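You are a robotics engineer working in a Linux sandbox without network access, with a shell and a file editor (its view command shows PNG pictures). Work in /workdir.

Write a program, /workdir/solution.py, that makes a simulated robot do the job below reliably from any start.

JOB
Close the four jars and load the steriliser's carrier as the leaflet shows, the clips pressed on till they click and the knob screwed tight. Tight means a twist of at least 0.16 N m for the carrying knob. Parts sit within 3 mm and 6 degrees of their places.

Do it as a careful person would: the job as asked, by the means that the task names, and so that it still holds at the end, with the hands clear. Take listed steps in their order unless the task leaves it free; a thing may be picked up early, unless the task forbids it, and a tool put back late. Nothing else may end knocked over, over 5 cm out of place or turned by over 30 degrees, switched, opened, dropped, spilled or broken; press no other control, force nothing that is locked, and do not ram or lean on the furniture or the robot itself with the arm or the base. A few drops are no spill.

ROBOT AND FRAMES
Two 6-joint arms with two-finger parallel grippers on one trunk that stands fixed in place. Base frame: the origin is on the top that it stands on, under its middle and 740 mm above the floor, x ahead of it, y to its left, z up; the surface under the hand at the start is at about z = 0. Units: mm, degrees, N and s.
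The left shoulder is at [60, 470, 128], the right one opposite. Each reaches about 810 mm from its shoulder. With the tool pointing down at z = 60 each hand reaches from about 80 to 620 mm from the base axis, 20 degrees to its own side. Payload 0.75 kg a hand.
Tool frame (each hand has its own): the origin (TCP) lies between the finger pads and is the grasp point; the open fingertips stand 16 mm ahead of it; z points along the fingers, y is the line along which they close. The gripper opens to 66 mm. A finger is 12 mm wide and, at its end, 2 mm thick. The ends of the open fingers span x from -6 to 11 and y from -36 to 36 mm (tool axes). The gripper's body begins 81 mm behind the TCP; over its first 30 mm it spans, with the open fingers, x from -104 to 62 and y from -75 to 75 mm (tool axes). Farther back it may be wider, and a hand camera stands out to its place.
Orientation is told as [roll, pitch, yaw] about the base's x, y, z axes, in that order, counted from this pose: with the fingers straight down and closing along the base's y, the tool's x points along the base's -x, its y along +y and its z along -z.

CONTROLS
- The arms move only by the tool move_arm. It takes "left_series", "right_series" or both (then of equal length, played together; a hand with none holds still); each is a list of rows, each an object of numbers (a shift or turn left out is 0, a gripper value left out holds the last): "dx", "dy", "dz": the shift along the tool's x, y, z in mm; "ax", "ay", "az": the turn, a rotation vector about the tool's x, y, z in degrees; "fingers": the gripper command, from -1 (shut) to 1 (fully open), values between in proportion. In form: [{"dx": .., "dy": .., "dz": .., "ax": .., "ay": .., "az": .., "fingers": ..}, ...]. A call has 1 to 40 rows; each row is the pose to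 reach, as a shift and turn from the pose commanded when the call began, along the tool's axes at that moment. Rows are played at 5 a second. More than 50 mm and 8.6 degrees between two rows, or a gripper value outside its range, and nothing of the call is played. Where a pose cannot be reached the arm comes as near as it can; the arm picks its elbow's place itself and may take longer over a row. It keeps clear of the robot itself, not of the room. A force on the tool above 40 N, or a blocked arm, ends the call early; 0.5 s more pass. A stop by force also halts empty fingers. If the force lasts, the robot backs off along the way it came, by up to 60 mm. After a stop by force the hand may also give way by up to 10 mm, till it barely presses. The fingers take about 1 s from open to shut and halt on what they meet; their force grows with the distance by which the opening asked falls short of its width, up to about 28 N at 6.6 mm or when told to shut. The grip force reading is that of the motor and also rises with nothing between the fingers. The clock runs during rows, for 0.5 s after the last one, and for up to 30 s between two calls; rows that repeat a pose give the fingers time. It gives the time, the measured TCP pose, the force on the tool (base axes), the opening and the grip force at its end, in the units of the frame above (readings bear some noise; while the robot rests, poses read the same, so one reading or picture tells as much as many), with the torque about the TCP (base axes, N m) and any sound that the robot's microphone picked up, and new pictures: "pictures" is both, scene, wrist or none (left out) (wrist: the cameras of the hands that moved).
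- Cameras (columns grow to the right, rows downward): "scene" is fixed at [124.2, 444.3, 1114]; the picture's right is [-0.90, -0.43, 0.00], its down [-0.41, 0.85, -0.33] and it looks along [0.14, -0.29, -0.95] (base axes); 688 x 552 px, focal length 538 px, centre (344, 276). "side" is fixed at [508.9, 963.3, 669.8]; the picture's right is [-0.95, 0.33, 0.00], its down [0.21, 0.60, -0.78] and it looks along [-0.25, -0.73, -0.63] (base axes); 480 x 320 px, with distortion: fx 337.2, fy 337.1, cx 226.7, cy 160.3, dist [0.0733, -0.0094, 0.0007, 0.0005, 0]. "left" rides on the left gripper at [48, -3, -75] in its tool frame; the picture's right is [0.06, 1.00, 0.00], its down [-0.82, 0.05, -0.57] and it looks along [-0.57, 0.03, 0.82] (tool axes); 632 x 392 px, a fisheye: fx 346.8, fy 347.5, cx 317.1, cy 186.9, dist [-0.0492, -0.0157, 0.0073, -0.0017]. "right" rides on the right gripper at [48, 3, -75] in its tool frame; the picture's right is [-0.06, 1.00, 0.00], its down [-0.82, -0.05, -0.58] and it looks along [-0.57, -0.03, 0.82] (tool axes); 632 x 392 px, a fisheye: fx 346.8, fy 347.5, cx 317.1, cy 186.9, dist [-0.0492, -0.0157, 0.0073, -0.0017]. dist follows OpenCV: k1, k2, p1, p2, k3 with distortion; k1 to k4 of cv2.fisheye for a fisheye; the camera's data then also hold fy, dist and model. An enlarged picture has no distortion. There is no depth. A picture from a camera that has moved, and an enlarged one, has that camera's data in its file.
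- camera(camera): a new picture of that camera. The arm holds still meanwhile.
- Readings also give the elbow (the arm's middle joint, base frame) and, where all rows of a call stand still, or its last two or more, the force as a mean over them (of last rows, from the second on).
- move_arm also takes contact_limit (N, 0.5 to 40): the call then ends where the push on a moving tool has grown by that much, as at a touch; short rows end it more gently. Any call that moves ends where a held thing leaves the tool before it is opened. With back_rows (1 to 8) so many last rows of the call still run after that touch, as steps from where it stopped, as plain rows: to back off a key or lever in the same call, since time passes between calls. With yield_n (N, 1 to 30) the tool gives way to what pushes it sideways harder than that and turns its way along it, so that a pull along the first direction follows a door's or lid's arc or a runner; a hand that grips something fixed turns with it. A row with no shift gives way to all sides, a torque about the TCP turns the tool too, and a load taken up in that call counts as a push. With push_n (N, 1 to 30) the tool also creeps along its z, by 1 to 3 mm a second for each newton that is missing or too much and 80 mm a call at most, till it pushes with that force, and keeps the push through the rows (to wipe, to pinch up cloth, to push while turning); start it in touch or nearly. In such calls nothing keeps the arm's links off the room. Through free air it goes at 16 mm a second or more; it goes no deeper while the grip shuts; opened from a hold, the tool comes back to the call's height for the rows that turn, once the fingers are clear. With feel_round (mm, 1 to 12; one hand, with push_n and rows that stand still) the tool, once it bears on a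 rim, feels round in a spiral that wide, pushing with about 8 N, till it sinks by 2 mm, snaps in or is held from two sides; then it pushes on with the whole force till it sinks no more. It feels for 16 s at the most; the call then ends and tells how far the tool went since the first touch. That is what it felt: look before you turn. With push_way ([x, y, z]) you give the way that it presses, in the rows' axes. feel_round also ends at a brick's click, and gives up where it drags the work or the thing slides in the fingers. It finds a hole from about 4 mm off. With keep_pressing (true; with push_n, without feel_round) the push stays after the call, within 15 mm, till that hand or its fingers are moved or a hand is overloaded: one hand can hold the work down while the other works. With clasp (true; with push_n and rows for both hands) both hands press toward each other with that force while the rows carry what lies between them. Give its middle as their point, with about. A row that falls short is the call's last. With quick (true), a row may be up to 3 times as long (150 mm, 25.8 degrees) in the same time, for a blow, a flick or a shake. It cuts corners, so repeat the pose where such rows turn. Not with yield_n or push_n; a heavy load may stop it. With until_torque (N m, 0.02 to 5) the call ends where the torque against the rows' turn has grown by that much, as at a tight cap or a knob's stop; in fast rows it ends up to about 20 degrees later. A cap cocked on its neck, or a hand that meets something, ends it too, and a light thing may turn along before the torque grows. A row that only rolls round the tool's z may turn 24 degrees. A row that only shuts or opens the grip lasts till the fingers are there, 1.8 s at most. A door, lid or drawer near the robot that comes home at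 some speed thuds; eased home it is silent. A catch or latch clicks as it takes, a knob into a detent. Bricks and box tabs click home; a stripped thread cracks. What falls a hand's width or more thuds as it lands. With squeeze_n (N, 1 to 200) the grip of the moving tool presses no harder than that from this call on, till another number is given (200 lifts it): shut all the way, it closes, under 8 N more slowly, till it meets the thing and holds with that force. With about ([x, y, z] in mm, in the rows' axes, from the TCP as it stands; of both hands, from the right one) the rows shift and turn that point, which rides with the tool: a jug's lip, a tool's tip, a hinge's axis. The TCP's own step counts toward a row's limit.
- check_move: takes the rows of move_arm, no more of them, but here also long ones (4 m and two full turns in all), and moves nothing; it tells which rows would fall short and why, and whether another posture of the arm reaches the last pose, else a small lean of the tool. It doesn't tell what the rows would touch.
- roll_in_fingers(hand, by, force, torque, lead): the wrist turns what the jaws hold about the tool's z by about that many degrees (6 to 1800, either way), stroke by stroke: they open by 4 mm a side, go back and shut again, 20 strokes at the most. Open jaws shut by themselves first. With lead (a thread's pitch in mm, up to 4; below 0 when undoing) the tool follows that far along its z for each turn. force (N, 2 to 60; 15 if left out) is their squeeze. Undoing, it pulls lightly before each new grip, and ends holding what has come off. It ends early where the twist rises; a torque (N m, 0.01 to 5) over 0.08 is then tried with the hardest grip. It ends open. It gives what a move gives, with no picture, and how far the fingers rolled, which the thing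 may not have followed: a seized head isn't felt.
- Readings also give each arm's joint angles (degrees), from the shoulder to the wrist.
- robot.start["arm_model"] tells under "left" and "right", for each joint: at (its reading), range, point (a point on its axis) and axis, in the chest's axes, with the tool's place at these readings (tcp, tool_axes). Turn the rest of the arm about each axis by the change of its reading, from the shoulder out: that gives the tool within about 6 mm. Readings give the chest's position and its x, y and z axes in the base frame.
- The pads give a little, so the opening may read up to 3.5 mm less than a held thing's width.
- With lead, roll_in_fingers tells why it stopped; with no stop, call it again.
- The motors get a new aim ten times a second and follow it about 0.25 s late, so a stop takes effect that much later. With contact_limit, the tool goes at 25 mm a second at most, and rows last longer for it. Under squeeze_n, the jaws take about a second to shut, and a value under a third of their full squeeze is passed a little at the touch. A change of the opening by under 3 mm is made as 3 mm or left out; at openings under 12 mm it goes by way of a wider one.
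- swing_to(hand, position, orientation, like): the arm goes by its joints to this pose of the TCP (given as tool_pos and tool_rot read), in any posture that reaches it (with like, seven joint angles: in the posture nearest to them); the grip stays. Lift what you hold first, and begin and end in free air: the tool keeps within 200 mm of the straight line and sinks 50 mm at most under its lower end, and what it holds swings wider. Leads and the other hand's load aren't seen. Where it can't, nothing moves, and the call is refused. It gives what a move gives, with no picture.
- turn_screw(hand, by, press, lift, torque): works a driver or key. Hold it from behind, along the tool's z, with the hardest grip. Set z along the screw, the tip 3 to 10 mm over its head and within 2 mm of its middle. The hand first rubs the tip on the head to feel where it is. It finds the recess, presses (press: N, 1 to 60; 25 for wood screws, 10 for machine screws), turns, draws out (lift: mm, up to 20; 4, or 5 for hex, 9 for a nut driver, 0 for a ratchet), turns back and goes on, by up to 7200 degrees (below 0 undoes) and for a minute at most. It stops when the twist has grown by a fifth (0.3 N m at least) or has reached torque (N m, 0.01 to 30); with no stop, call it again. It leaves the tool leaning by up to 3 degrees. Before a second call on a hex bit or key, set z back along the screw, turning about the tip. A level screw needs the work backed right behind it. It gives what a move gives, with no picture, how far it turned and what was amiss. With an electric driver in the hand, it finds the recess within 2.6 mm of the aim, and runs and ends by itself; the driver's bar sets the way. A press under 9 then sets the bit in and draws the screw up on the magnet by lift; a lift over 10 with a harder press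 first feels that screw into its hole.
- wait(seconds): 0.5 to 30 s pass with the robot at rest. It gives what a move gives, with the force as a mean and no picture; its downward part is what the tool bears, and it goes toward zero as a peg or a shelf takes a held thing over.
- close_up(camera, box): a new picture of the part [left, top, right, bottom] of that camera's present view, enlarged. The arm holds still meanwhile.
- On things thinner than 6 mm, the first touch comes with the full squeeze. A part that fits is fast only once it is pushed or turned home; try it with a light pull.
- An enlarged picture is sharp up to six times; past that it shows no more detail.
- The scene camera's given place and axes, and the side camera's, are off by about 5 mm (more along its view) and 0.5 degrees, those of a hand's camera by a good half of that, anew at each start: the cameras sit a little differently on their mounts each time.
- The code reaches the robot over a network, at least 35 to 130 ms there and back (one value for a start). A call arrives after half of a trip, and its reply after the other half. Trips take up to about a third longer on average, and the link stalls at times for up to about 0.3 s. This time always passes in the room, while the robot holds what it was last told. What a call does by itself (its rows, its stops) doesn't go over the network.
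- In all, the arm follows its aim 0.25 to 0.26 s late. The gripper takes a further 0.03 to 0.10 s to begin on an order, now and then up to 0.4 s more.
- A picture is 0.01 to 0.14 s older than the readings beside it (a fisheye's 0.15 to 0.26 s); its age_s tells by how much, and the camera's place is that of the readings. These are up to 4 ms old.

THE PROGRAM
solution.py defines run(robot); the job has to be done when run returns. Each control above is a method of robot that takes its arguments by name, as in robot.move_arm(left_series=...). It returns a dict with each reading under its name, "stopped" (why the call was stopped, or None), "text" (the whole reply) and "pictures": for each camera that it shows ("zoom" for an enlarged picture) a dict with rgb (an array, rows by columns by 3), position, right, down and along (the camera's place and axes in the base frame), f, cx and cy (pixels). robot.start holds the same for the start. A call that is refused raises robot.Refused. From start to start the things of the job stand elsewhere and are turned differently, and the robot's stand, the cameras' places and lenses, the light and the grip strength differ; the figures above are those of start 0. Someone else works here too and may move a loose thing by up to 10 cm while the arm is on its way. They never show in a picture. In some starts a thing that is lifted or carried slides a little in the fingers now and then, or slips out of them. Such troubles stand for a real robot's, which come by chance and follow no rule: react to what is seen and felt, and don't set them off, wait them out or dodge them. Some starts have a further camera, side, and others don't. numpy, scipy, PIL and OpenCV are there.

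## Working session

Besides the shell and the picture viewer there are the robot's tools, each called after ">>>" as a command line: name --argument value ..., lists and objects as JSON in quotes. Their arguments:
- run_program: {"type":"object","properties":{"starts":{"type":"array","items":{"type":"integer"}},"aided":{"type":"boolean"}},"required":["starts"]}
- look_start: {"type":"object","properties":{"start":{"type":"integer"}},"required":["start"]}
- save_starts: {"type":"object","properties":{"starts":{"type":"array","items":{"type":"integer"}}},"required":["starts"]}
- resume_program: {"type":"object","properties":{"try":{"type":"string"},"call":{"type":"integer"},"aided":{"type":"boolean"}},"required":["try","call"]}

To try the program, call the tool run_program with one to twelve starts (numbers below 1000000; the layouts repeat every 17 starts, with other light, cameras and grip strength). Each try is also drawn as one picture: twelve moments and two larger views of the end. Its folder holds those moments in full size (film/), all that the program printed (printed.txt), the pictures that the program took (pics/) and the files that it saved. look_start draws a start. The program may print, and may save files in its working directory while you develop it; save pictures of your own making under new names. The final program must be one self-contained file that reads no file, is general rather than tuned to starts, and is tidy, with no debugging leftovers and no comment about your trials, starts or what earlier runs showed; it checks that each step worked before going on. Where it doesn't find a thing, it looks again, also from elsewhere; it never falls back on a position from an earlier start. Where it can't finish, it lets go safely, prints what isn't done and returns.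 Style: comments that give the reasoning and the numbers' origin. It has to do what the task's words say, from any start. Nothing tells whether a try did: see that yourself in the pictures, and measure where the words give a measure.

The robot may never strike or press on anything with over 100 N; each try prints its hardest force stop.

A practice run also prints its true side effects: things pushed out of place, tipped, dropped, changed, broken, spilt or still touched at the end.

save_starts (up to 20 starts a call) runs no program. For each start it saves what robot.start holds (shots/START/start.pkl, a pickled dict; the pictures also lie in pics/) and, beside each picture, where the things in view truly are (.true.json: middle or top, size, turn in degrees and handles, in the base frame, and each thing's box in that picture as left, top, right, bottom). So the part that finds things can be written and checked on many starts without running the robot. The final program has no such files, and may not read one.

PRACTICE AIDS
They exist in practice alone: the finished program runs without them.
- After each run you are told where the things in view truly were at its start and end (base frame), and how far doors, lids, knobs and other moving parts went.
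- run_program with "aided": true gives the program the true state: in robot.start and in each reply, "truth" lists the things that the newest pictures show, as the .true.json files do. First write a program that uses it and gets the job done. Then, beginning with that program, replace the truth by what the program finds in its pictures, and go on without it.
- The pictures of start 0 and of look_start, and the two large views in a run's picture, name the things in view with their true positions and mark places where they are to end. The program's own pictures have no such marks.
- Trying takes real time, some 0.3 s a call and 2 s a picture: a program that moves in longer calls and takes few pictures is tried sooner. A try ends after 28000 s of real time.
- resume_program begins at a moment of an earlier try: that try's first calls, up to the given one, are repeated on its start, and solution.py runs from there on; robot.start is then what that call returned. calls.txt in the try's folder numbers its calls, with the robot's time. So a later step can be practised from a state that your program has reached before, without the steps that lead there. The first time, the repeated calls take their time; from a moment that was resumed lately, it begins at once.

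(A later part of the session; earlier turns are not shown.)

```bash
cd /workdir && cat src/j_hands.py
```

```text
# ---------------------------------------------------------------------------------------------
# Taking things and putting them down
# ---------------------------------------------------------------------------------------------

def vantage(arm, tool, points, balls, blocks, pillars, mask, rolls):
    """The posture in free air, close to this tool pose, from which the camera best sees the points.

    mask is the camera's view with the fingers, and what they hold, marked as hidden.
    """
    aside, back, up, inward, roll = grid([0, 12, 25, 40, 60, 80, 130], [0, 30, 55], [0, 15, 35, 60, 90, 120],
                                         [0, 35], rolls).T
    home = unit((SHOULDERS[arm.side] - tool)[:2, 3])
    tools = shift(*np.outer(home, inward), up) @ tool @ turn("z", roll) @ shift(aside, 0, -back)
    postures = arm.solve(tools)
    gaps = arm_clearance(arm, postures, balls, blocks, 14)
    able = arm.allows(postures) & (gaps > 4)
    if not able.any():
        raise Trouble(f"the {arm.side} hand has no room to look")
    cameras, points = arm.camera(postures[able]), points[::len(points) // 60 + 1]
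    seen = (mask.shows(mask.at(np.eye(4)).pixels(apply(inverse(cameras), points)), 12)
            & [unobstructed(points, camera[:3, 3], pillars) for camera in cameras]).mean(1)
    # A grazing view tells little about the distance.
    grazing = np.maximum(0.55 - unit(cameras[:, :3, 3] - points.mean(0))[:, 2], 0)
    costs = length(tools[:, :3, 3] - tool[:3, 3]) / 450 + np.abs(roll) / 900 + (14 - gaps) / 25
    return postures[able][np.argmax(seen - grazing - costs[able])]


class Load:
    """A thing in a hand. held is its pose in the tool frame, width the opening that it left."""

    PIVOT = TIP - [0, 0, 6]     # the middle of what the pads touch
    # How far the held pose may be off (mm and degrees along the tool's axes). The closing fingers
    # centre a thing and square it to their pads; later it moves little, unless it slides.
    NEW, KNOWN, SLID = [0.6, 2, 0.6, 0.7, 0.9, 3], [0.4, 0.3, 0.4, 0.4, 1, 0.5], [4, 2, 4, 3, 6, 4]

    def __init__(self, arm, thing, grip, held):
        self.arm, self.thing, self.grip, self.held, self.width = arm, thing, grip, held, arm.opening
        self.handling = HANDLING[thing.kind]
        self.taken_at, self.taken_from = arm.tool(), thing.pose

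    @property
    def pose(self):
        return self.arm.tool() @ self.held

    @property
    def raised(self):
        """The tool's pose with the thing lifted clear of where it was taken."""
        return shift(0, 0, self.handling.lift) @ self.taken_at

    def balls(self):
        points = apply(self.held, self.thing.kind.points[::4])
        return np.vstack([hand_balls(self.width), np.column_stack([points, np.full(len(points), 2)])])

    def masked(self, view):
        """The view without the held thing; a seal hides only what lies behind its ring."""
        if self.thing.kind is SEAL:
            for part in turn("z", np.arange(0, 360, 20)):
                view.hide(apply(self.pose @ part, grid([21.5, 29.5], [-5, 5], [0, 4])), 2)
            view.hide(apply(self.pose, grid([26, 40], [-6, 6], [0, 4])), 2)
        else:
            view.hide(apply(self.pose, self.thing.kind.points), 4)
        return view

    def fit(self, shape, view, doubt, reach, spins=()):
        """The held pose that best fits a view given in the tool frame."""
        swings = [turn(axis, times * size) for axis, size in zip("yz", doubt[4:]) for times in (0, -1, 1, -2, 2)]
        guesses = [*(shift(*self.PIVOT) @ np.array(swings) @ shift(*-self.PIVOT) @ self.held),
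                   *(self.held @ turn("z", spin) for spin in spins)]
        modes = np.column_stack([about(self.PIVOT, self.held, doubt),
                                 gap(self.held @ turn("z", max(spins, default=0) / 2), self.held)])
        return locate(shape, view, guesses, modes, reach, 1, np.eye(3)[:, [0, 2, 1]], centred=True)

    def check(self, usual=KNOWN):
        """See in a picture of the hand whether the thing has slid along the pads or swung on them.

        Much of it is hidden by the fingers, and a free fit would wander along the line of sight.
        So it is held to the usual doubt, unless a slide clearly fits better.
        """
        arm, self.thing.pose = self.arm, self.pose
        view = arm.picture(self.thing.points, 40)
        shape = self.thing.shape_from(view.eye)
        view = view.at(inverse(arm.tool()) @ view.pose)
        # A seal that slides between the pads spins about its own middle.
        spins = (-5, 5, -10, 10, -15, 15) if self.thing.kind is SEAL else ()
        held, slid = self.fit(shape, view, usual, usual[1] + 1), self.fit(shape, view, self.SLID, 10, spins)
        # Where little of it shows, some slide always fits a bit better.
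        telling = min(held.seen, slid.seen) > 0.4 or held.score < self.handling.sure
        fit = slid if telling and slid.score > held.score + 0.06 else held
        slide = to_six(shift(*-self.PIVOT) @ fit.pose @ self.grip.pose @ shift(*self.PIVOT))
        log('in hand',self.thing.kind.name,gap(fit.pose,self.held),'score %.2f %.2f seen %.2f'%(held.score,slid.score,fit.seen),'open',arm.opening,'slide',slide,'WIDE %s'%'!' if fit is slid else '');show(view,shape,fit.pose)  # DEV
        if fit.score < self.handling.sure or abs(arm.opening - self.width) > 4:
            raise Trouble(f"the {self.thing.kind.name} is not held as it should be")
        self.held = fit.pose
        # Beyond this the fingers would be in the way at the seat; so it gets a new grip if it can.
        if self.handling.rests and (length(slide[[0, 2]]) > 8 or length(slide[3:5]) > 11):
            raise Trouble(f"the {self.thing.kind.name} hangs askew")


class Hands(Bench):
    """Moves one thing at a time, and measures it with the hand camera at every step."""

    def __init__(self, robot):
        super().__init__(robot)
        self.load = None

    def pillars(self, thing):
        """What may stand between a camera and the thing that it looks at."""
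        return [(*other.pose[:2, 3], 27, other.points[:, 2].max()) for other in self.all(*JARS, LID)
                if lean(other.pose) < 10 and length((other.pose - thing.pose)[:2, 3]) > 20]

    def masked(self, view, thing):
        """The view without the load, and without the clips that lie higher than the thing."""
        for clip in self.all(CLIP):
            if clip.middle[2] > thing.middle[2] + 5 and not (self.load and self.load.thing is clip):
                view.hide(clip.points, 4)
        return self.load.masked(view) if self.load else view

    def fit(self, arm, thing, spread, settled=False):
        """Fit the thing within spread mm of where it is thought to be, in a new picture.

        The height of a settled thing is known, which counts where only a part of it is in sight.
        """
        view = arm.picture(thing.points, 30 + 2 * spread)
        view = self.masked(view, thing)
        shape, pillars = thing.shape_from(view.eye), self.pillars(thing)
        yaws = [0] if lean(thing.pose) < 10 and thing.kind not in (SEAL, CLIP, CARRIER) else [0, -spread / 2, spread / 2]
        guesses = [nudge(thing.pose, [0, 0, z, 0, 0, yaw]) for z in ([0] if settled else [0, -2, 2]) for yaw in yaws]
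        pivot = apply(thing.pose, [shape.edges[:, POINT].mean(0)])[0]
        doubt = [spread, spread, 0.8, 0.5, 0.5, 4] if settled else [3, 3, 2, 1.5, 1.5, 4]
        fit = locate(shape, view, guesses, about(pivot, thing.pose, doubt), spread, max(0.7, spread / 10),
                     pillars=pillars, centred=settled)
        log('measure',thing.kind.name,'moved',gap(fit.pose,thing.pose),'score %.2f seen %.2f'%(fit.score,fit.seen));show(view,shape,fit.pose,pillars)  # DEV
        return fit

    def measure(self, arm, thing, spread, settled=False):
        """The thing's pose. Where it isn't clearly found at once, it is looked for farther round."""
        fit = self.fit(arm, thing, spread, settled)
        if fit.seen < 0.1:      # hidden, which is no sign that it has gone
            return thing.pose
        if fit.score < thing.kind.enough[2] + 0.1:
            wider = self.fit(arm, thing, 2 * spread + 4, settled)
            fit = wider if wider.seen > 0.1 and wider.score > fit.score + 0.03 else fit
        if fit.score < thing.kind.enough[2]:
            raise Lost(thing)
        return fit.pose

    def bulk(self, arm):
        if self.load and self.load.arm is arm:
            return self.load.balls(), self.blocks(self.load.thing)
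        return super().bulk(arm)

    def go_by_joints(self, arm, posture, pace=40):
        """Glass and rubber hang by the pads' friction alone, so a load is carried more slowly."""
        super().go_by_joints(arm, posture, 28 if self.load else pace)

    def stow(self, arm):
        """A load is not swung out over the floor; it waits over the place that it came from."""
        if self.load and self.load.arm is arm:
            self.go_to(arm, self.load.raised)
        else:
            super().stow(arm)

    def look_at(self, arm, thing, tool, spread, settled=False):
        """Measure a thing from close to this tool pose."""
        mask = arm.without_fingers(arm.lens, arm.opening)
        points = apply(thing.pose, thing.shape_from((tool @ arm.mount)[:3, 3] + 60 * UP).edges[:, POINT])
        if thing.kind is CARRIER:   # only the part that the load is to go into matters
            points = points[length((points - (tool @ self.load.held)[:3, 3])[:, :2]) < 40]
        # An empty hand may also roll its camera round to a better side.
        mask, rolls = (self.load.masked(mask), [0]) if self.load else (mask, [0, 90, -90, 180])
        self.go_by_joints(arm, vantage(arm, tool, points, *self.bulk(arm), self.pillars(thing), mask, rolls))
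        return self.measure(arm, thing, spread, settled)

    def take(self, arm, thing, grip, blocks):
        """Measure the thing, and close the fingers on it."""
        self.use(arm)
        arm.set_fingers(grip.opening)
        thing.pose, skew = best_turn(arm, thing, grip, thing.pose, blocks, picking=True)
        thing.pose = self.look_at(arm, thing, grip.swivelled(thing.pose, skew) @ grip.pose, 14)
        tool = grip.swivelled(thing.pose, skew) @ grip.pose
        joints = arm.solve(np.array([tool, tool @ BACK_OFF]))
        if (np.any((joints < JOINT_LOW - 4) | (joints > JOINT_HIGH + 4))
                or arm_clearance(arm, joints, behind_tips(hand_balls(grip.opening)), blocks).min() < -3):
            raise Trouble(f"the {thing.kind.name} lies otherwise than was planned for")
        self.go_to(arm, tool @ BACK_OFF)
        arm.settle(tool @ shift(0, 0, -22), TIP, -tool[:3, 2], 1.5)
        # Someone may have moved it since, so one last look before the fingers go down round it.
        fit = self.fit(arm, thing, 3, settled=True)
        if fit.seen > 0.3 and fit.score < 0.7 * thing.kind.enough[2]:
            raise Lost(thing)
        try:
            self.close_in(arm, tool)
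        except Trouble:
            self.open_up(arm, grip.opening)
            raise
        arm.set_fingers(0)
        log('gripped',arm.opening,arm.reply[arm.side+'_finger_force'],'skew',skew)  # DEV
        # The pads give by up to 3.5 mm, and a rubber wall by some more.
        if not max(1, grip.width - 6) < arm.opening < grip.width + 6:
            self.open_up(arm, grip.opening)
            raise Trouble(f"the {thing.kind.name} was missed")
        self.load = Load(arm, thing, grip, inverse(arm.tool()) @ tool @ inverse(grip.pose))

    def raise_load(self, blocks):
        load = self.load
        if load.thing.kind in JARS and gravity_load(load.arm.joints)[1] > MOST_LOAD:
            self.draw_in(blocks)
        self.lift(load.raised)
        load.check(Load.NEW)    # only now does it hang by the grip, and show if it tips

    @staticmethod
    def close_in(arm, tool):
        """Bring the open fingers round a thing in one go if they can, since rocking may push it away."""
        for short in (8, 0):
            arm.advance(tool @ shift(0, 0, -short), catch_up=True)
            log('  in',short,arm.miss(tool @ shift(0, 0, -short), TIP))  # DEV
            arm.check_free(tool @ shift(0, 0, -short), TIP, 6)
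        if length(arm.miss(tool, TIP)) > 1.6:
            arm.settle(tool, TIP, -tool[:3, 2], 1.3)

    def draw_in(self, blocks):
        """Slide the load over the table toward the shoulder, till that has the strength to lift it."""
        load, arm = self.load, self.load.arm
        aside, way, yaw = grid(np.arange(-60, 61, 15), [30, 50, 70, 90, 110], [0, -10, 10, -20, 20]).T
        home = np.radians(bearing((SHOULDERS[arm.side] - load.pose)[:2, 3]) + aside)
        steps = np.column_stack([way * np.cos(home), way * np.sin(home), 0 * way, 0 * way, 0 * way, yaw])
        tools = nudge(shift(0, 0, 4) @ arm.tool(), np.linspace(0.1, 1, 10)[:, None, None] * steps)
        gaps = arm_clearance(arm, arm.solve(shift(0, 0, 10) @ tools), load.balls(), blocks).min(0)
        costs = (posture_cost(arm, tools).max(0) + way / 400 + np.exp(-gaps.clip(0) / 4)
                 + np.maximum(gravity_load(arm.solve(tools[-1]))[:, 1] - MOST_LOAD + 0.5, 0))
        best = np.argmin(np.where(gaps > 1, costs, np.inf))
        log('DRAW',steps[best],costs[best],gaps[best],gravity_load(arm.joints)[1],gravity_load(arm.solve(tools[-1,best]))[1])  # DEV
        if gaps[best] > 1 and np.isfinite(costs[best]):
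            try:
                arm.go(arm.solve(tools[:, best]), pace=10)
            finally:
                # Should it have to be put back, then here.
                sunk = shift(0, 0, load.taken_at[2, 3] - arm.tool()[2, 3])
                load.taken_at, load.taken_from = sunk @ arm.tool(), sunk @ load.pose
            log('  drawn',arm.miss(tools[-1,best],TIP),arm.reply[arm.side+'_wrist_force'])  # DEV

    def lift(self, tool):
        """At a stretch the joints' friction may swallow most of a lift, so what is missing is made up."""
        arm = self.load.arm
        for _ in range(4):
            arm.go(arm.line(tool), pace=10)
            log('  lift',arm.miss(tool,TIP))  # DEV
            if arm.miss(tool, TIP)[2] > -5:
                break

    def carry(self, place, blocks, hosts=()):
        """Bring the load to just above its place. Tells the tool's pose for it at the place.

        Of the hosts that the load is to sit on, the first that shows is measured from nearly the
        same posture, so that what errors the arm has left cancel out.
        """
        load, arm = self.load, self.load.arm
        self.use(arm)
        lift = shift(0, 0, load.handling.lift)
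        place, _ = best_turn(arm, load.thing, load.grip, place, blocks)
        for host in hosts:
            try:
                pose = self.look_at(arm, host, lift @ place @ inverse(load.held), 3, settled=True)
            except Lost:
                if host is hosts[-1]:
                    raise
                continue
            place = shift(*apply(pose @ inverse(host.pose), [place[:3, 3]])[0] - place[:3, 3]) @ place
            host.pose[:2, 3] = pose[:2, 3]
            break
        self.go_to(arm, lift @ place @ inverse(load.held))
        load.check()
        return place @ inverse(load.held)

    def lower(self, tool, mouth, to=-1.5):
        """Lower the load through the mouth of its place; tells how far above the place it stopped."""
        arm, foot = self.load.arm, self.load.held[:3, 3]
        arm.settle(shift(0, 0, mouth + 3) @ tool, foot, UP, (0.6, 0.6, 2.0))
        for height in np.linspace(mouth + 3, to, int((mouth + 3 - to) / 10) + 2)[1:]:
            stopped = arm.advance(shift(0, 0, height) @ tool)
            log('  down',round(height,1),arm.miss(tool, foot),arm.reply[arm.side+'_wrist_force'],arm.reply['stopped'],arm.reply.get('heard'))  # DEV
            if stopped:
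                raise Trouble(f"the {arm.side} arm was stopped: {stopped}")
            # The arm gives by about 1 mm for each newton, so lagging by 7 mm means a light touch.
            if arm.miss(tool, foot)[2] > height + 7:
                break
        return arm.miss(tool, foot)[2]

    @staticmethod
    def open_up(arm, opening):
        arm.set_fingers(opening)
        arm.go(arm.line(arm.tool() @ BACK_OFF), pace=10)

    def let_go(self, pose=None):
        """Open the hand and draw it back. The load comes to lie in this pose, if that is known."""
        load, self.load = self.load, None
        load.thing.pose = load.pose if pose is None else pose
        self.open_up(load.arm, load.grip.opening)

    def put_down(self, place, blocks):
        """Set the load on the table or the rack, and let go only once it has come down."""
        for _ in range(3):
            tool = self.carry(place, blocks)
            if self.lower(tool, 0) < 5:
                return self.let_go(tool @ self.load.held)
            self.lift(shift(0, 0, 10) @ self.load.arm.tool())
        raise Trouble(f"the {self.load.thing.kind.name} does not come down")

    def confirm_load(self):
        """After a trouble, find out whether the hand still holds its load."""
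        load = self.load
        load.arm.set_fingers(0)
        if load.arm.opening < max(1, load.width - 4):
            self.load, load.thing.pose = None, load.pose
            raise Lost(load.thing)
        load.width = load.arm.opening

    def put_back(self):
        """Free the hand where it took its load: however that hangs, there is room for both."""
        load = self.load
        self.go_to(load.arm, load.raised)
        load.arm.follow(load.arm.line(load.taken_at), pace=5, learn=False, contact_limit=20)
        self.let_go(load.taken_from)

    def set_down(self):
        """As a last resort, lower the load straight down till something bears it."""
        arm = self.load.arm
        drop = apply(self.load.pose, self.load.thing.kind.points)[:, 2].min() + 3
        arm.follow(arm.line(shift(0, 0, -drop) @ arm.tool()), pace=5, learn=False, contact_limit=8)
        self.let_go()

    def reach_over(self, arm, tools, opening, blocks, costs=0):
        """Choose the handiest of these tool poses, and bring the hand to just above it."""
        costs = stance_cost(arm, tools, [opening], 18, blocks) + costs
        if not np.isfinite(costs.min()):
            raise Trouble(f"the {arm.side} hand has no room")
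        arm.set_fingers(opening)
        self.go_to(arm, shift(0, 0, 18) @ tools[costs.argmin()])
        return tools[costs.argmin()]
```

```bash
cd /workdir && cat src/k_job.py
```

```text
# ---------------------------------------------------------------------------------------------
# The job
# ---------------------------------------------------------------------------------------------

# The knob drops 3.5 mm over its stud before the thread begins; it sinks by 1.25 mm a turn.
THREAD, PITCH = 8.5, 1.25
TIGHT = 0.42    # N m as read: twice what is asked, with the wrist's friction on top


class Seat:
    """A place for one thing, given in the carrier's frame. In a stack it is centred on the seat below."""

    def __init__(self, kind, local, below=None):
        self.kind, self.local, self.below, self.thing = kind, local, below, None

    @property
    def stack(self):
        return [self.below.thing, *self.below.stack] if self.below else []

    def pose(self, carrier):
        pose = carrier.pose @ self.local
        if self.below and self.below.thing:
            pose[:2, 3] = self.below.thing.pose[:2, 3]
        return pose

    def miss(self, thing, carrier):
        """A thing's shift from this seat along the seat's axes, and its turn about the upright."""
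        local = inverse(self.pose(carrier)) @ thing.pose
        return local[:3, 3], wrap(bearing(local[:3, 0]), 360 / len(HANDLING[self.kind].turns))


def leaflet_steps():
    """The leaflet's steps in their order, each a list of seats that may be filled in any order.

    Its view from above, with the tube at the top, gives each jar's ring and each seal's tab, and
    has all clips lie crosswise.
    """
    stacks = []
    for jar, ring, tab in zip(JARS, (135, 45, 225, 315), (135, 45, 45, 135)):
        foot, stack = turn("z", ring) @ shift(RING_RADIUS, 0, SEAT_LEVEL) @ turn("z", -ring), [None]
        for kind, height, yaw in ((jar, 0, 0), (SEAL, 77, tab), (LID, 74.1, 0), (CLIP, 91.1, 0)):
            stack.append(Seat(kind, foot @ shift(0, 0, height) @ turn("z", yaw), stack[-1]))
        stacks.append(stack[1:])
    return [*map(list, zip(*stacks)), [Seat(KNOB, shift(0, 0, WASHER_TOP))], [Seat(THERMOMETER, shift(0, TUBE_Y, SEAT_LEVEL))]]


def askew(tools, direction):
    """A cost for fingers that do not close along this direction."""
    return 2 * np.sin(np.radians(bearing(tools[:, :3, 1]) - bearing(direction))) ** 2


def all_round(pose, make, *arguments):
    """The tool poses that make() gives for each tilt, at each turn about the pose's z axis."""
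    height, *rest = arguments
    return ((pose @ turn("z", ROUND))[:, None] @ np.array([make(height, tilt, *rest) for tilt in TILTS])).reshape(-1, 4, 4)


class Job(Hands):
    SPARE_TRIES = 10    # for each thing

    def __init__(self, robot):
        super().__init__(robot)
        self.steps = leaflet_steps()
        self.failures = []      # (thing, arm, grip) of the moves that went wrong
        self.move = None
        self.handy = set()      # things that need not be brought out before their turn
        self.tight = False

    @property
    def seated(self):
        return [seat.thing for step in self.steps for seat in step if seat.thing]

    def loose(self, kind):
        return [thing for thing in self.all(kind) if thing not in self.seated]

    # ----- one thing

    def choose(self, seats):
        """The next thing and its seat: as few things as possible should have to change hands."""
        things = list(dict.fromkeys(thing for seat in seats for thing in self.loose(seat.kind)))
        handling = HANDLING[seats[0].kind]
        places = np.array([seat.pose(self.carrier) for seat in seats])
        at_things = grip_costs(self.arms, handling, np.array([thing.pose for thing in things]))
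        costs = np.minimum(at_things[:, None] + 1.5 * grip_costs(self.arms, handling, places), 4).min(3)
        for (i, thing), (j, seat) in itertools.product(enumerate(things), enumerate(seats)):
            costs[i, j] += 1e3 * (thing.kind is not seat.kind) + 2 * sum(failed is thing for failed, *_ in self.failures)
            # One that lies askew on a seat has to be seen to before another is put there.
            costs[i, j] -= 100 * (length((thing.pose - places[j])[:2, 3]) < 35)
        pairs = zip(*optimize.linear_sum_assignment(costs.min(2)))
        i, j = min(pairs, key=lambda pair: np.min(costs[pair] + [arm in self.parked for arm in self.arms]))
        return things[i], seats[j]

    def fetch(self, thing, seat, coming=()):
        """Get the thing into a grip that can seat it, by way of the table where it needs another.

        With blocks that are yet to come, it is only brought to a place where it can wait.
        """
        for _ in range(6):
            under = [other for other in self.seated if length((other.pose - thing.pose)[:2, 3]) < 20]
            here, there = self.blocks(thing, *under), self.blocks(thing, *seat.stack)
            self.move = thing, None, None
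            arm, grip, stop = plan(self.arms, thing, seat.pose(self.carrier), here, there,
                                   [failure[1:] for failure in self.failures], coming)
            self.move = thing, arm, grip
            arm.heard = ""
            self.take(arm, thing, grip, here)
            if thing.kind is CLIP and under and self.snaps_on():
                return self.let_go(seat.pose(self.carrier))
            self.raise_load(here)
            if stop is None:
                return
            self.put_down(stop, [*here, *coming])
            if coming:
                return
        raise Trouble(f"the {thing.kind.name} does not get to its place")

    def snaps_on(self):
        """A clip that is to be set straight may snap on as it is gripped, and would carry its jar off."""
        load, arm = self.load, self.load.arm
        self.lift(shift(0, 0, 10) @ load.taken_at)
        if "snap" in arm.heard:
            arm.go(arm.line(load.taken_at), pace=5)
        return "snap" in arm.heard

    def bring_out(self, seat):
        """Move the things of this seat's kind that the closed jars would hem in, while a hand gets at them."""
        # The jars have 2 mm of play, and what only the scene camera has seen is known to about 4 mm.
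        coming = [part + [0, 0, 0, 0, 0, 6, 4] for upper in itertools.chain(*self.steps[:4])
                  for part in Thing(upper.kind, upper.pose(self.carrier)).blocks()]
        for thing in self.loose(seat.kind):
            if thing not in self.handy:
                now, later = (grip_costs(self.arms, HANDLING[seat.kind], thing.pose[None], blocks, picking=True).min()
                              for blocks in (self.blocks(thing), self.blocks(thing, *self.all(*JARS)) + coming))
                if later > now + 0.5 and len(self.failures) < 3:
                    log('BRING OUT',thing.kind.name,thing.middle,now,later)  # DEV
                    self.fetch(thing, seat, coming)
                if np.isfinite(min(now, later)):    # else a loose jar may be in the way, which will go
                    self.handy.add(thing)

    def put_in(self, seat):
        """Lower the load into its seat. Where it lands on the rim, it is lifted and aimed anew."""
        load = self.load
        hosts = [thing for thing in seat.stack if thing.kind is not LID] or [self.carrier]     # glass hardly shows
        load.arm.heard = ""
        for _ in range(3):
            tool = self.carry(seat.pose(self.carrier), self.blocks(load.thing, *seat.stack), hosts)
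            self.cur=(tool,seat);snap(self)  # DEV
            mouth = load.handling.mouth
            if seat.kind is KNOB:
                if self.lower(tool, mouth, THREAD - 4) < mouth + 2 and self.start_thread(tool):
                    return tool
            elif self.lower(tool, mouth, load.grip.drop or -1.5) < max(0.6 * mouth, load.grip.drop + 4.5):
                return tool
            load.arm.go(load.arm.line(shift(0, 0, load.handling.lift) @ tool), pace=10)
        raise Trouble(f"the {seat.kind.name} does not go in")

    def fill(self, thing, seat):
        if not self.load:
            self.fetch(thing, seat)
        if self.load:
            self.mount(thing, seat)
        seat.thing = thing
        log('PLACED',thing.kind.name,*seat.miss(thing,self.carrier),lean(thing.pose),'t',max(a.reply['t'] for a in self.arms));truth(thing.kind.name,thing.middle);snap(self)  # DEV

    def mount(self, thing, seat):
        """Put the held thing into its seat, see that it sits true, and press it home if it needs that."""
        arm = self.load.arm
        tool = self.put_in(seat)
        self.let_go()
        if seat.kind is KNOB:
            thing.pose = shift(0, 0, THREAD) @ seat.pose(self.carrier)
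        elif seat.kind is CLIP and "snap" in arm.heard:
            thing.pose = seat.pose(self.carrier)    # a soft one snaps on while it is lowered
        else:
            thing.pose = self.look_at(arm, thing, tool, 5)
            offset, _ = seat.miss(thing, self.carrier)
            log('LET GO',thing.kind.name,*seat.miss(thing,self.carrier),lean(thing.pose));truth(thing.kind.name,thing.middle)  # DEV
            # A seal or a clip stands high, and may lean, until it is pressed; the tube has some play.
            high, leaning = (7, 9) if seat.kind in (SEAL, CLIP, THERMOMETER) else (4.5, 3.5)
            if length(offset[:2]) > 4.5 or abs(offset[2]) > high or lean(thing.pose) > leaning:
                raise Trouble(f"the {thing.kind.name} sits askew")
        if seat.kind is SEAL:
            self.press_seal(arm, thing, seat, tool)
        if seat.kind is CLIP and "snap" not in arm.heard:
            self.press_clip(arm, thing, seat, tool)

    # ----- seals and clips

    def press(self, arm, thing, seat, top, opening, direction, forces):
        """Press with the fingertips on the thing's top, harder step by step, or till it snaps."""
        flat = shift(*thing.pose[:2, 3], seat.pose(self.carrier)[2, 3]) @ turn("z", bearing(direction))
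        tools = all_round(flat, touch, top)
        tool = self.reach_over(arm, tools, opening, self.blocks(thing, *seat.stack), askew(tools, direction))
        arm.settle(shift(0, 0, 8) @ tool, TIP, UP, (0.8, 0.8, 2))
        arm.advance(shift(0, 0, -2) @ tool)
        for force in forces:
            log('  press',arm.miss(tool,TIP),arm.reply[arm.side+'_wrist_force'],arm.reply['stopped'],arm.reply.get('heard'))  # DEV
            if arm.stopped or "snap" in arm.heard:
                break
            arm.bear_down(force)
        log('  press',arm.miss(tool,TIP),arm.reply[arm.side+'_wrist_force'],arm.reply['stopped'],arm.reply.get('heard'))  # DEV
        arm.go(arm.line(shift(0, 0, 20) @ tool), pace=10)

    def square_seal(self, arm, seal, seat):
        """Pinch seal and flange together. That centres the seal, and the jar is turned with its tab."""
        axis = shift(*seal.pose[:2, 3] / 2 + seat.below.thing.pose[:2, 3] / 2, SEAT_LEVEL)
        tools = all_round(axis, pinch, 74.5, 2)
        on_tab = askew(tools, seal.pose[:3, 0]) < 0.4       # within 27 degrees of it
        tool = self.reach_over(arm, tools, FULL_OPENING, self.blocks(seal, *seat.stack),
                               np.where(on_tab, np.inf, askew(tools, seal.pose[:3, 2])))
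        arm.settle(tool, TIP, UP, (1.2, 1.2, 1.3))
        arm.set_fingers(0)
        _, yaw = seat.miss(seal, self.carrier)
        arm.advance(axis @ turn("z", -yaw) @ inverse(axis) @ tool)
        seal.pose = axis @ turn("z", -yaw) @ inverse(axis) @ seal.pose
        self.open_up(arm, FULL_OPENING)

    def press_seal(self, arm, seal, seat, tool):
        """A seal rests on the lip's chamfer until it is pushed down on both sides, with some 10 N."""
        for done in range(4):
            if lean(seal.pose) > 2.2 or abs(seat.miss(seal, self.carrier)[1]) > 2.5:
                self.square_seal(arm, seal, seat)
                seal.pose = self.look_at(arm, seal, tool, 4)
            self.press(arm, seal, seat, 4, 50, seal.pose[:3, 2], [9, 9])
            seal.pose = self.look_at(arm, seal, tool, 4)
            log('PRESSED',*seat.miss(seal,self.carrier),lean(seal.pose));truth('seal',seal.middle)  # DEV
            if lean(seal.pose) < 1.3 + 0.4 * done and abs(seat.miss(seal, self.carrier)[1]) < 2.5 + 0.5 * done:
                return
        raise Trouble("the seal does not lie flat")

    def press_clip(self, arm, clip, seat, tool):
        """Press till it snaps. That centres it, but only from close by, and it cannot be turned afterwards."""
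        seal = seat.stack[1]
        for _ in range(3):
            # The jar has 2 mm of play in its ring, and the clip may have pushed it.
            fit = self.fit(arm, seal, 3, settled=True)
            if fit.score > 0.5 and fit.seen > 0.25:
                seat.below.thing.pose[:2, 3] = seal.pose[:2, 3] = fit.pose[:2, 3]
            offset, yaw = seat.miss(clip, self.carrier)
            log('CLIP',offset,yaw,lean(clip.pose))  # DEV
            if abs(offset[1]) > 2 or abs(yaw) > 3:
                raise Trouble("the clip sits askew")
            # The robot ends a push at 40 N.
            self.press(arm, clip, seat, 10.4, 0, clip.pose[:3, 1], [4] * 10)
            if "snap" in arm.heard:
                clip.pose = seat.pose(self.carrier)
                return
            arm.set_fingers(50)
            clip.pose = self.look_at(arm, clip, tool, 5)
        raise Trouble("the clip does not snap on")

    # ----- the knob

    @staticmethod
    def stroke(arm, tool):
        """The readings between which the wrist rolls the knob.

        A leaning tool tips its pads as it rolls, and is rolled only as far as keeps that under 11 degrees.
        """
        tilt = 180 - lean(tool)
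        if tilt < 11:
            return -150, 150
        half = np.degrees(np.arcsin(np.sin(np.radians(11)) / np.sin(np.radians(tilt))))
        return np.clip(arm.solve(tool)[5] + [-half, half], -160, 160)

    @staticmethod
    def twist(arm):
        """The torque on the wrist's last joint. Its friction makes up about 0.05 N m of it."""
        return abs(arm.read_pose(arm.reply)[:3, 2] @ arm.reply[arm.side + "_wrist_torque"])

    def spin(self, arm, last, twists):
        """Roll the knob on to this reading of the wrist; tells whether it has met resistance.

        With 14 N the pads slip at about 0.3 N m, which spares the thread when the knob seats. But
        slipping pads creep off the knob, so the roll is slow, and ends at any rise over the twists so far.
        """
        arm.set_fingers(0, 14)
        for part in np.diff(np.linspace(arm.aim[5], last, int((last - arm.aim[5]) / 100) + 2)):
            stopped = arm.roll(part, 8, until_torque=0.15)
            log('  roll',arm.joints[5].round(1),round(self.twist(arm),2),arm.tool()[:3,3],arm.reply[arm.side+'_wrist_force'],stopped,arm.reply.get('heard'))  # DEV
            if stopped or self.twist(arm) > np.median(twists) + 0.08:
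                return True
            twists.append(self.twist(arm))
        return False

    def wring(self, arm):
        """Tighten with the full grip. The soft wrist gives 0.16 N m a degree, so single degrees dose it."""
        arm.set_fingers(0)
        twists = []
        while len(twists) < 14 and max(twists, default=0) < TIGHT:
            stopped = arm.roll(1, 2)
            log('  tighten',arm.joints[5].round(1),round(self.twist(arm),2),stopped,arm.reply.get('heard'))  # DEV
            if stopped:
                raise Trouble(f"the {arm.side} arm was stopped: {stopped}")
            twists.append(self.twist(arm))
        # Where the pads slip short of that, a steady 0.3 N m still leaves 0.16 beyond the most friction.
        return twists[-1] >= TIGHT or np.mean(twists[-6:]) > 0.3

    def start_thread(self, tool):
        """Give the knob a first turn, and try with a pull of some 5 N whether the thread has taken."""
        arm = self.load.arm
        arm.roll(min(120, self.stroke(arm, tool)[1] - arm.aim[5]), 12, until_torque=0.25)
        before = arm.tool()
        arm.follow(arm.line(shift(0, 0, 8) @ before), pace=4, learn=False)
        log('PULL',arm.tool()[2,3]-before[2,3],arm.reply[arm.side+'_wrist_force'],arm.opening)  # DEV
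        return arm.tool()[2, 3] - before[2, 3] < 4

    def tighten_knob(self):
        """Screw the knob down stroke by stroke, with the hand following it."""
        seat, handling = self.steps[4][0], HANDLING[KNOB]
        knob, place, blocks = seat.thing, seat.pose(self.carrier), self.blocks(seat.thing)
        costs = grip_costs(self.arms, handling, place[None], blocks)[0] + [2 * grip.cost for grip in handling.grips]
        best = np.unravel_index(costs.argmin(), costs.shape)
        arm, grip = self.arms[best[0]], handling.grips[best[1]]
        self.use(arm)
        arm.set_fingers(FULL_OPENING)
        tool = best_turn(arm, knob, grip, place, blocks)[0] @ grip.pose
        with contextlib.suppress(Lost):     # it cannot leave its post, which tells its place well enough
            knob.pose[:2, 3] = self.look_at(arm, knob, tool, 4, settled=True)[:2, 3]
        tool = shift(*(knob.pose - place)[:2, 3]) @ tool
        first, last = self.stroke(arm, tool)
        log('KNOB',arm.side,180-lean(tool),first,last,(knob.pose-place)[:3,3])  # DEV
        felt, twists = False, [0.14]    # the most friction that the wrist shows
        for done in range(int(3 * THREAD / PITCH * 360 / (last - first))):
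            # Tipped pads may bind, so resistance is tried with a fresh grip in the middle of a stroke.
            roll = (first + last) / 2 if felt else first
            posture = np.append(arm.solve(shift(0, 0, knob.pose[2, 3] - WASHER_TOP) @ tool)[:5], roll)
            if not done:
                self.go_to(arm, arm.tool(posture) @ BACK_OFF)
            arm.go([posture], pace=40 if done else 10)
            arm.settle(arm.tool(posture), [0, 0, 0], UP, (0.8, 0.8, 2))
            tight = felt and self.wring(arm)
            felt = not felt and self.spin(arm, last, twists)
            knob.pose[2, 3] = max(WASHER_TOP, knob.pose[2, 3] - PITCH * (arm.joints[5] - roll) / 360)
            arm.set_fingers(FULL_OPENING)
            if tight:
                break
        self.open_up(arm, FULL_OPENING)
        log('TIGHT',tight,done,knob.pose[:3,3],'t',arm.reply['t'])  # DEV
        with contextlib.suppress(Lost):     # unseen, its height goes by the turns
            knob.pose = self.look_at(arm, knob, tool, 4)
        log('TIGHT',knob.pose[:3,3])  # DEV
        if not tight or knob.pose[2, 3] > WASHER_TOP + 3.5:
            raise Trouble("the knob does not come tight on its washer")
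        self.tight = True
        snap(self)  # DEV

    # ----- the whole job

    def attempt(self, action, tries):
        """Do something, and after each trouble put things in order and try again."""
        trouble = None
        for _ in range(tries):
            try:
                self.recover(trouble)
                return action()
            except Trouble as new:
                print("Trouble:", new)
                log('TROUBLE',new,_tb.format_exc().splitlines()[-6:-1:2]);snap(self)  # DEV
                trouble = new
                if self.move:
                    self.failures.append(self.move)
                    self.move = None
        raise trouble

    def recover(self, trouble):
        """Free the hand, and find what has been lost."""
        if self.load:
            self.confirm_load()
            # The thermometer's stand has less play than its tube, so the thermometer is kept in hand.
            if self.load.handling.rests:
                self.put_back()
        if not isinstance(trouble, Lost):
            return
        lost = trouble.thing
        self.lost.append(lost)
        if lost in (self.carrier, *self.seated):
            # The carrier may have been pushed. Only what is missed three times is taken to have left it.
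            if self.follow_carrier() or lost is self.carrier or self.lost.count(lost) < 3:
                return
            for seat in itertools.chain(*self.steps):
                if lost in (seat.thing, *seat.stack):
                    seat.thing = None
        self.things.remove(lost)
        self.find(lost.kind, lost)

    def follow_carrier(self):
        """Find the carrier, and tell whether it has been pushed; what stands in it has gone along."""
        self.clear_view()
        pose = self.carrier.pose
        for spread, step, yaws in ((120, 4, np.arange(-40, 41, 4)), (4, 0.8, [0, -2, 2])):
            view = self.close_up(apply(pose, CARRIER.points * (1 + spread / 107)))
            fit = locate(CARRIER_SHAPE, view, pose @ turn("z", yaws), [8, 8, 1, 0.2, 0.2, 5], spread, step)
            pose = levelled(fit.pose)
        log('carrier now',gap(pose,self.carrier.pose),fit.score)  # DEV
        if fit.score < 0.4:
            raise Lost(self.carrier)
        move = pose @ inverse(self.carrier.pose)
        for thing in (self.carrier, *self.seated):
            thing.pose = move @ thing.pose
        return length(gap(pose, inverse(move) @ pose)) > 4

    def advance(self):
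        """Do the next thing in the first step of the leaflet that is not complete."""
        if self.steps[4][0].thing and not self.tight:
            return self.tighten_knob()
        seats, *later = filter(None, ([seat for seat in step if seat.thing is None] for step in self.steps))
        for step in later[:-1]:     # the thermometer, which comes last, can only wait in its stand
            self.bring_out(step[0])
        if not any(self.loose(seat.kind) for seat in seats):
            self.find(seats[0].kind)
            if not self.loose(seats[0].kind):
                raise Hopeless(f"no {seats[0].kind.name} is to be found")
        self.fill(*self.choose(seats))
        self.move, self.failures = None, []

    def work(self):
        while self.undone():
            self.attempt(self.advance, self.SPARE_TRIES)

    def withdraw(self):
        """Set down what a hand still holds, and fold both arms away."""
        for action in (self.confirm_load, self.put_back, self.set_down):
            if self.load:
                try_to(action)
        for arm in self.arms:
            try_to(self.park, arm)

    def undone(self):
        names = [seat.kind.name for step in self.steps for seat in step if seat.thing is None]
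        return ([f"{name} not in place ({names.count(name)})" for name in dict.fromkeys(names)]
                + ["knob not tight"] * (not self.tight))


def try_to(action, *arguments):
    try:
        action(*arguments)
    except (Trouble, Hopeless) as trouble:
        print("Gave up:", trouble)


def run(robot):
    job = Job(robot)
    try_to(lambda: (job.attempt(job.set_up, 3), job.work()))
    job.withdraw()
    if job.undone():
        print("Not done:", "; ".join(job.undone()))
    else:
        print("The jars are closed and the carrier is loaded.")
```

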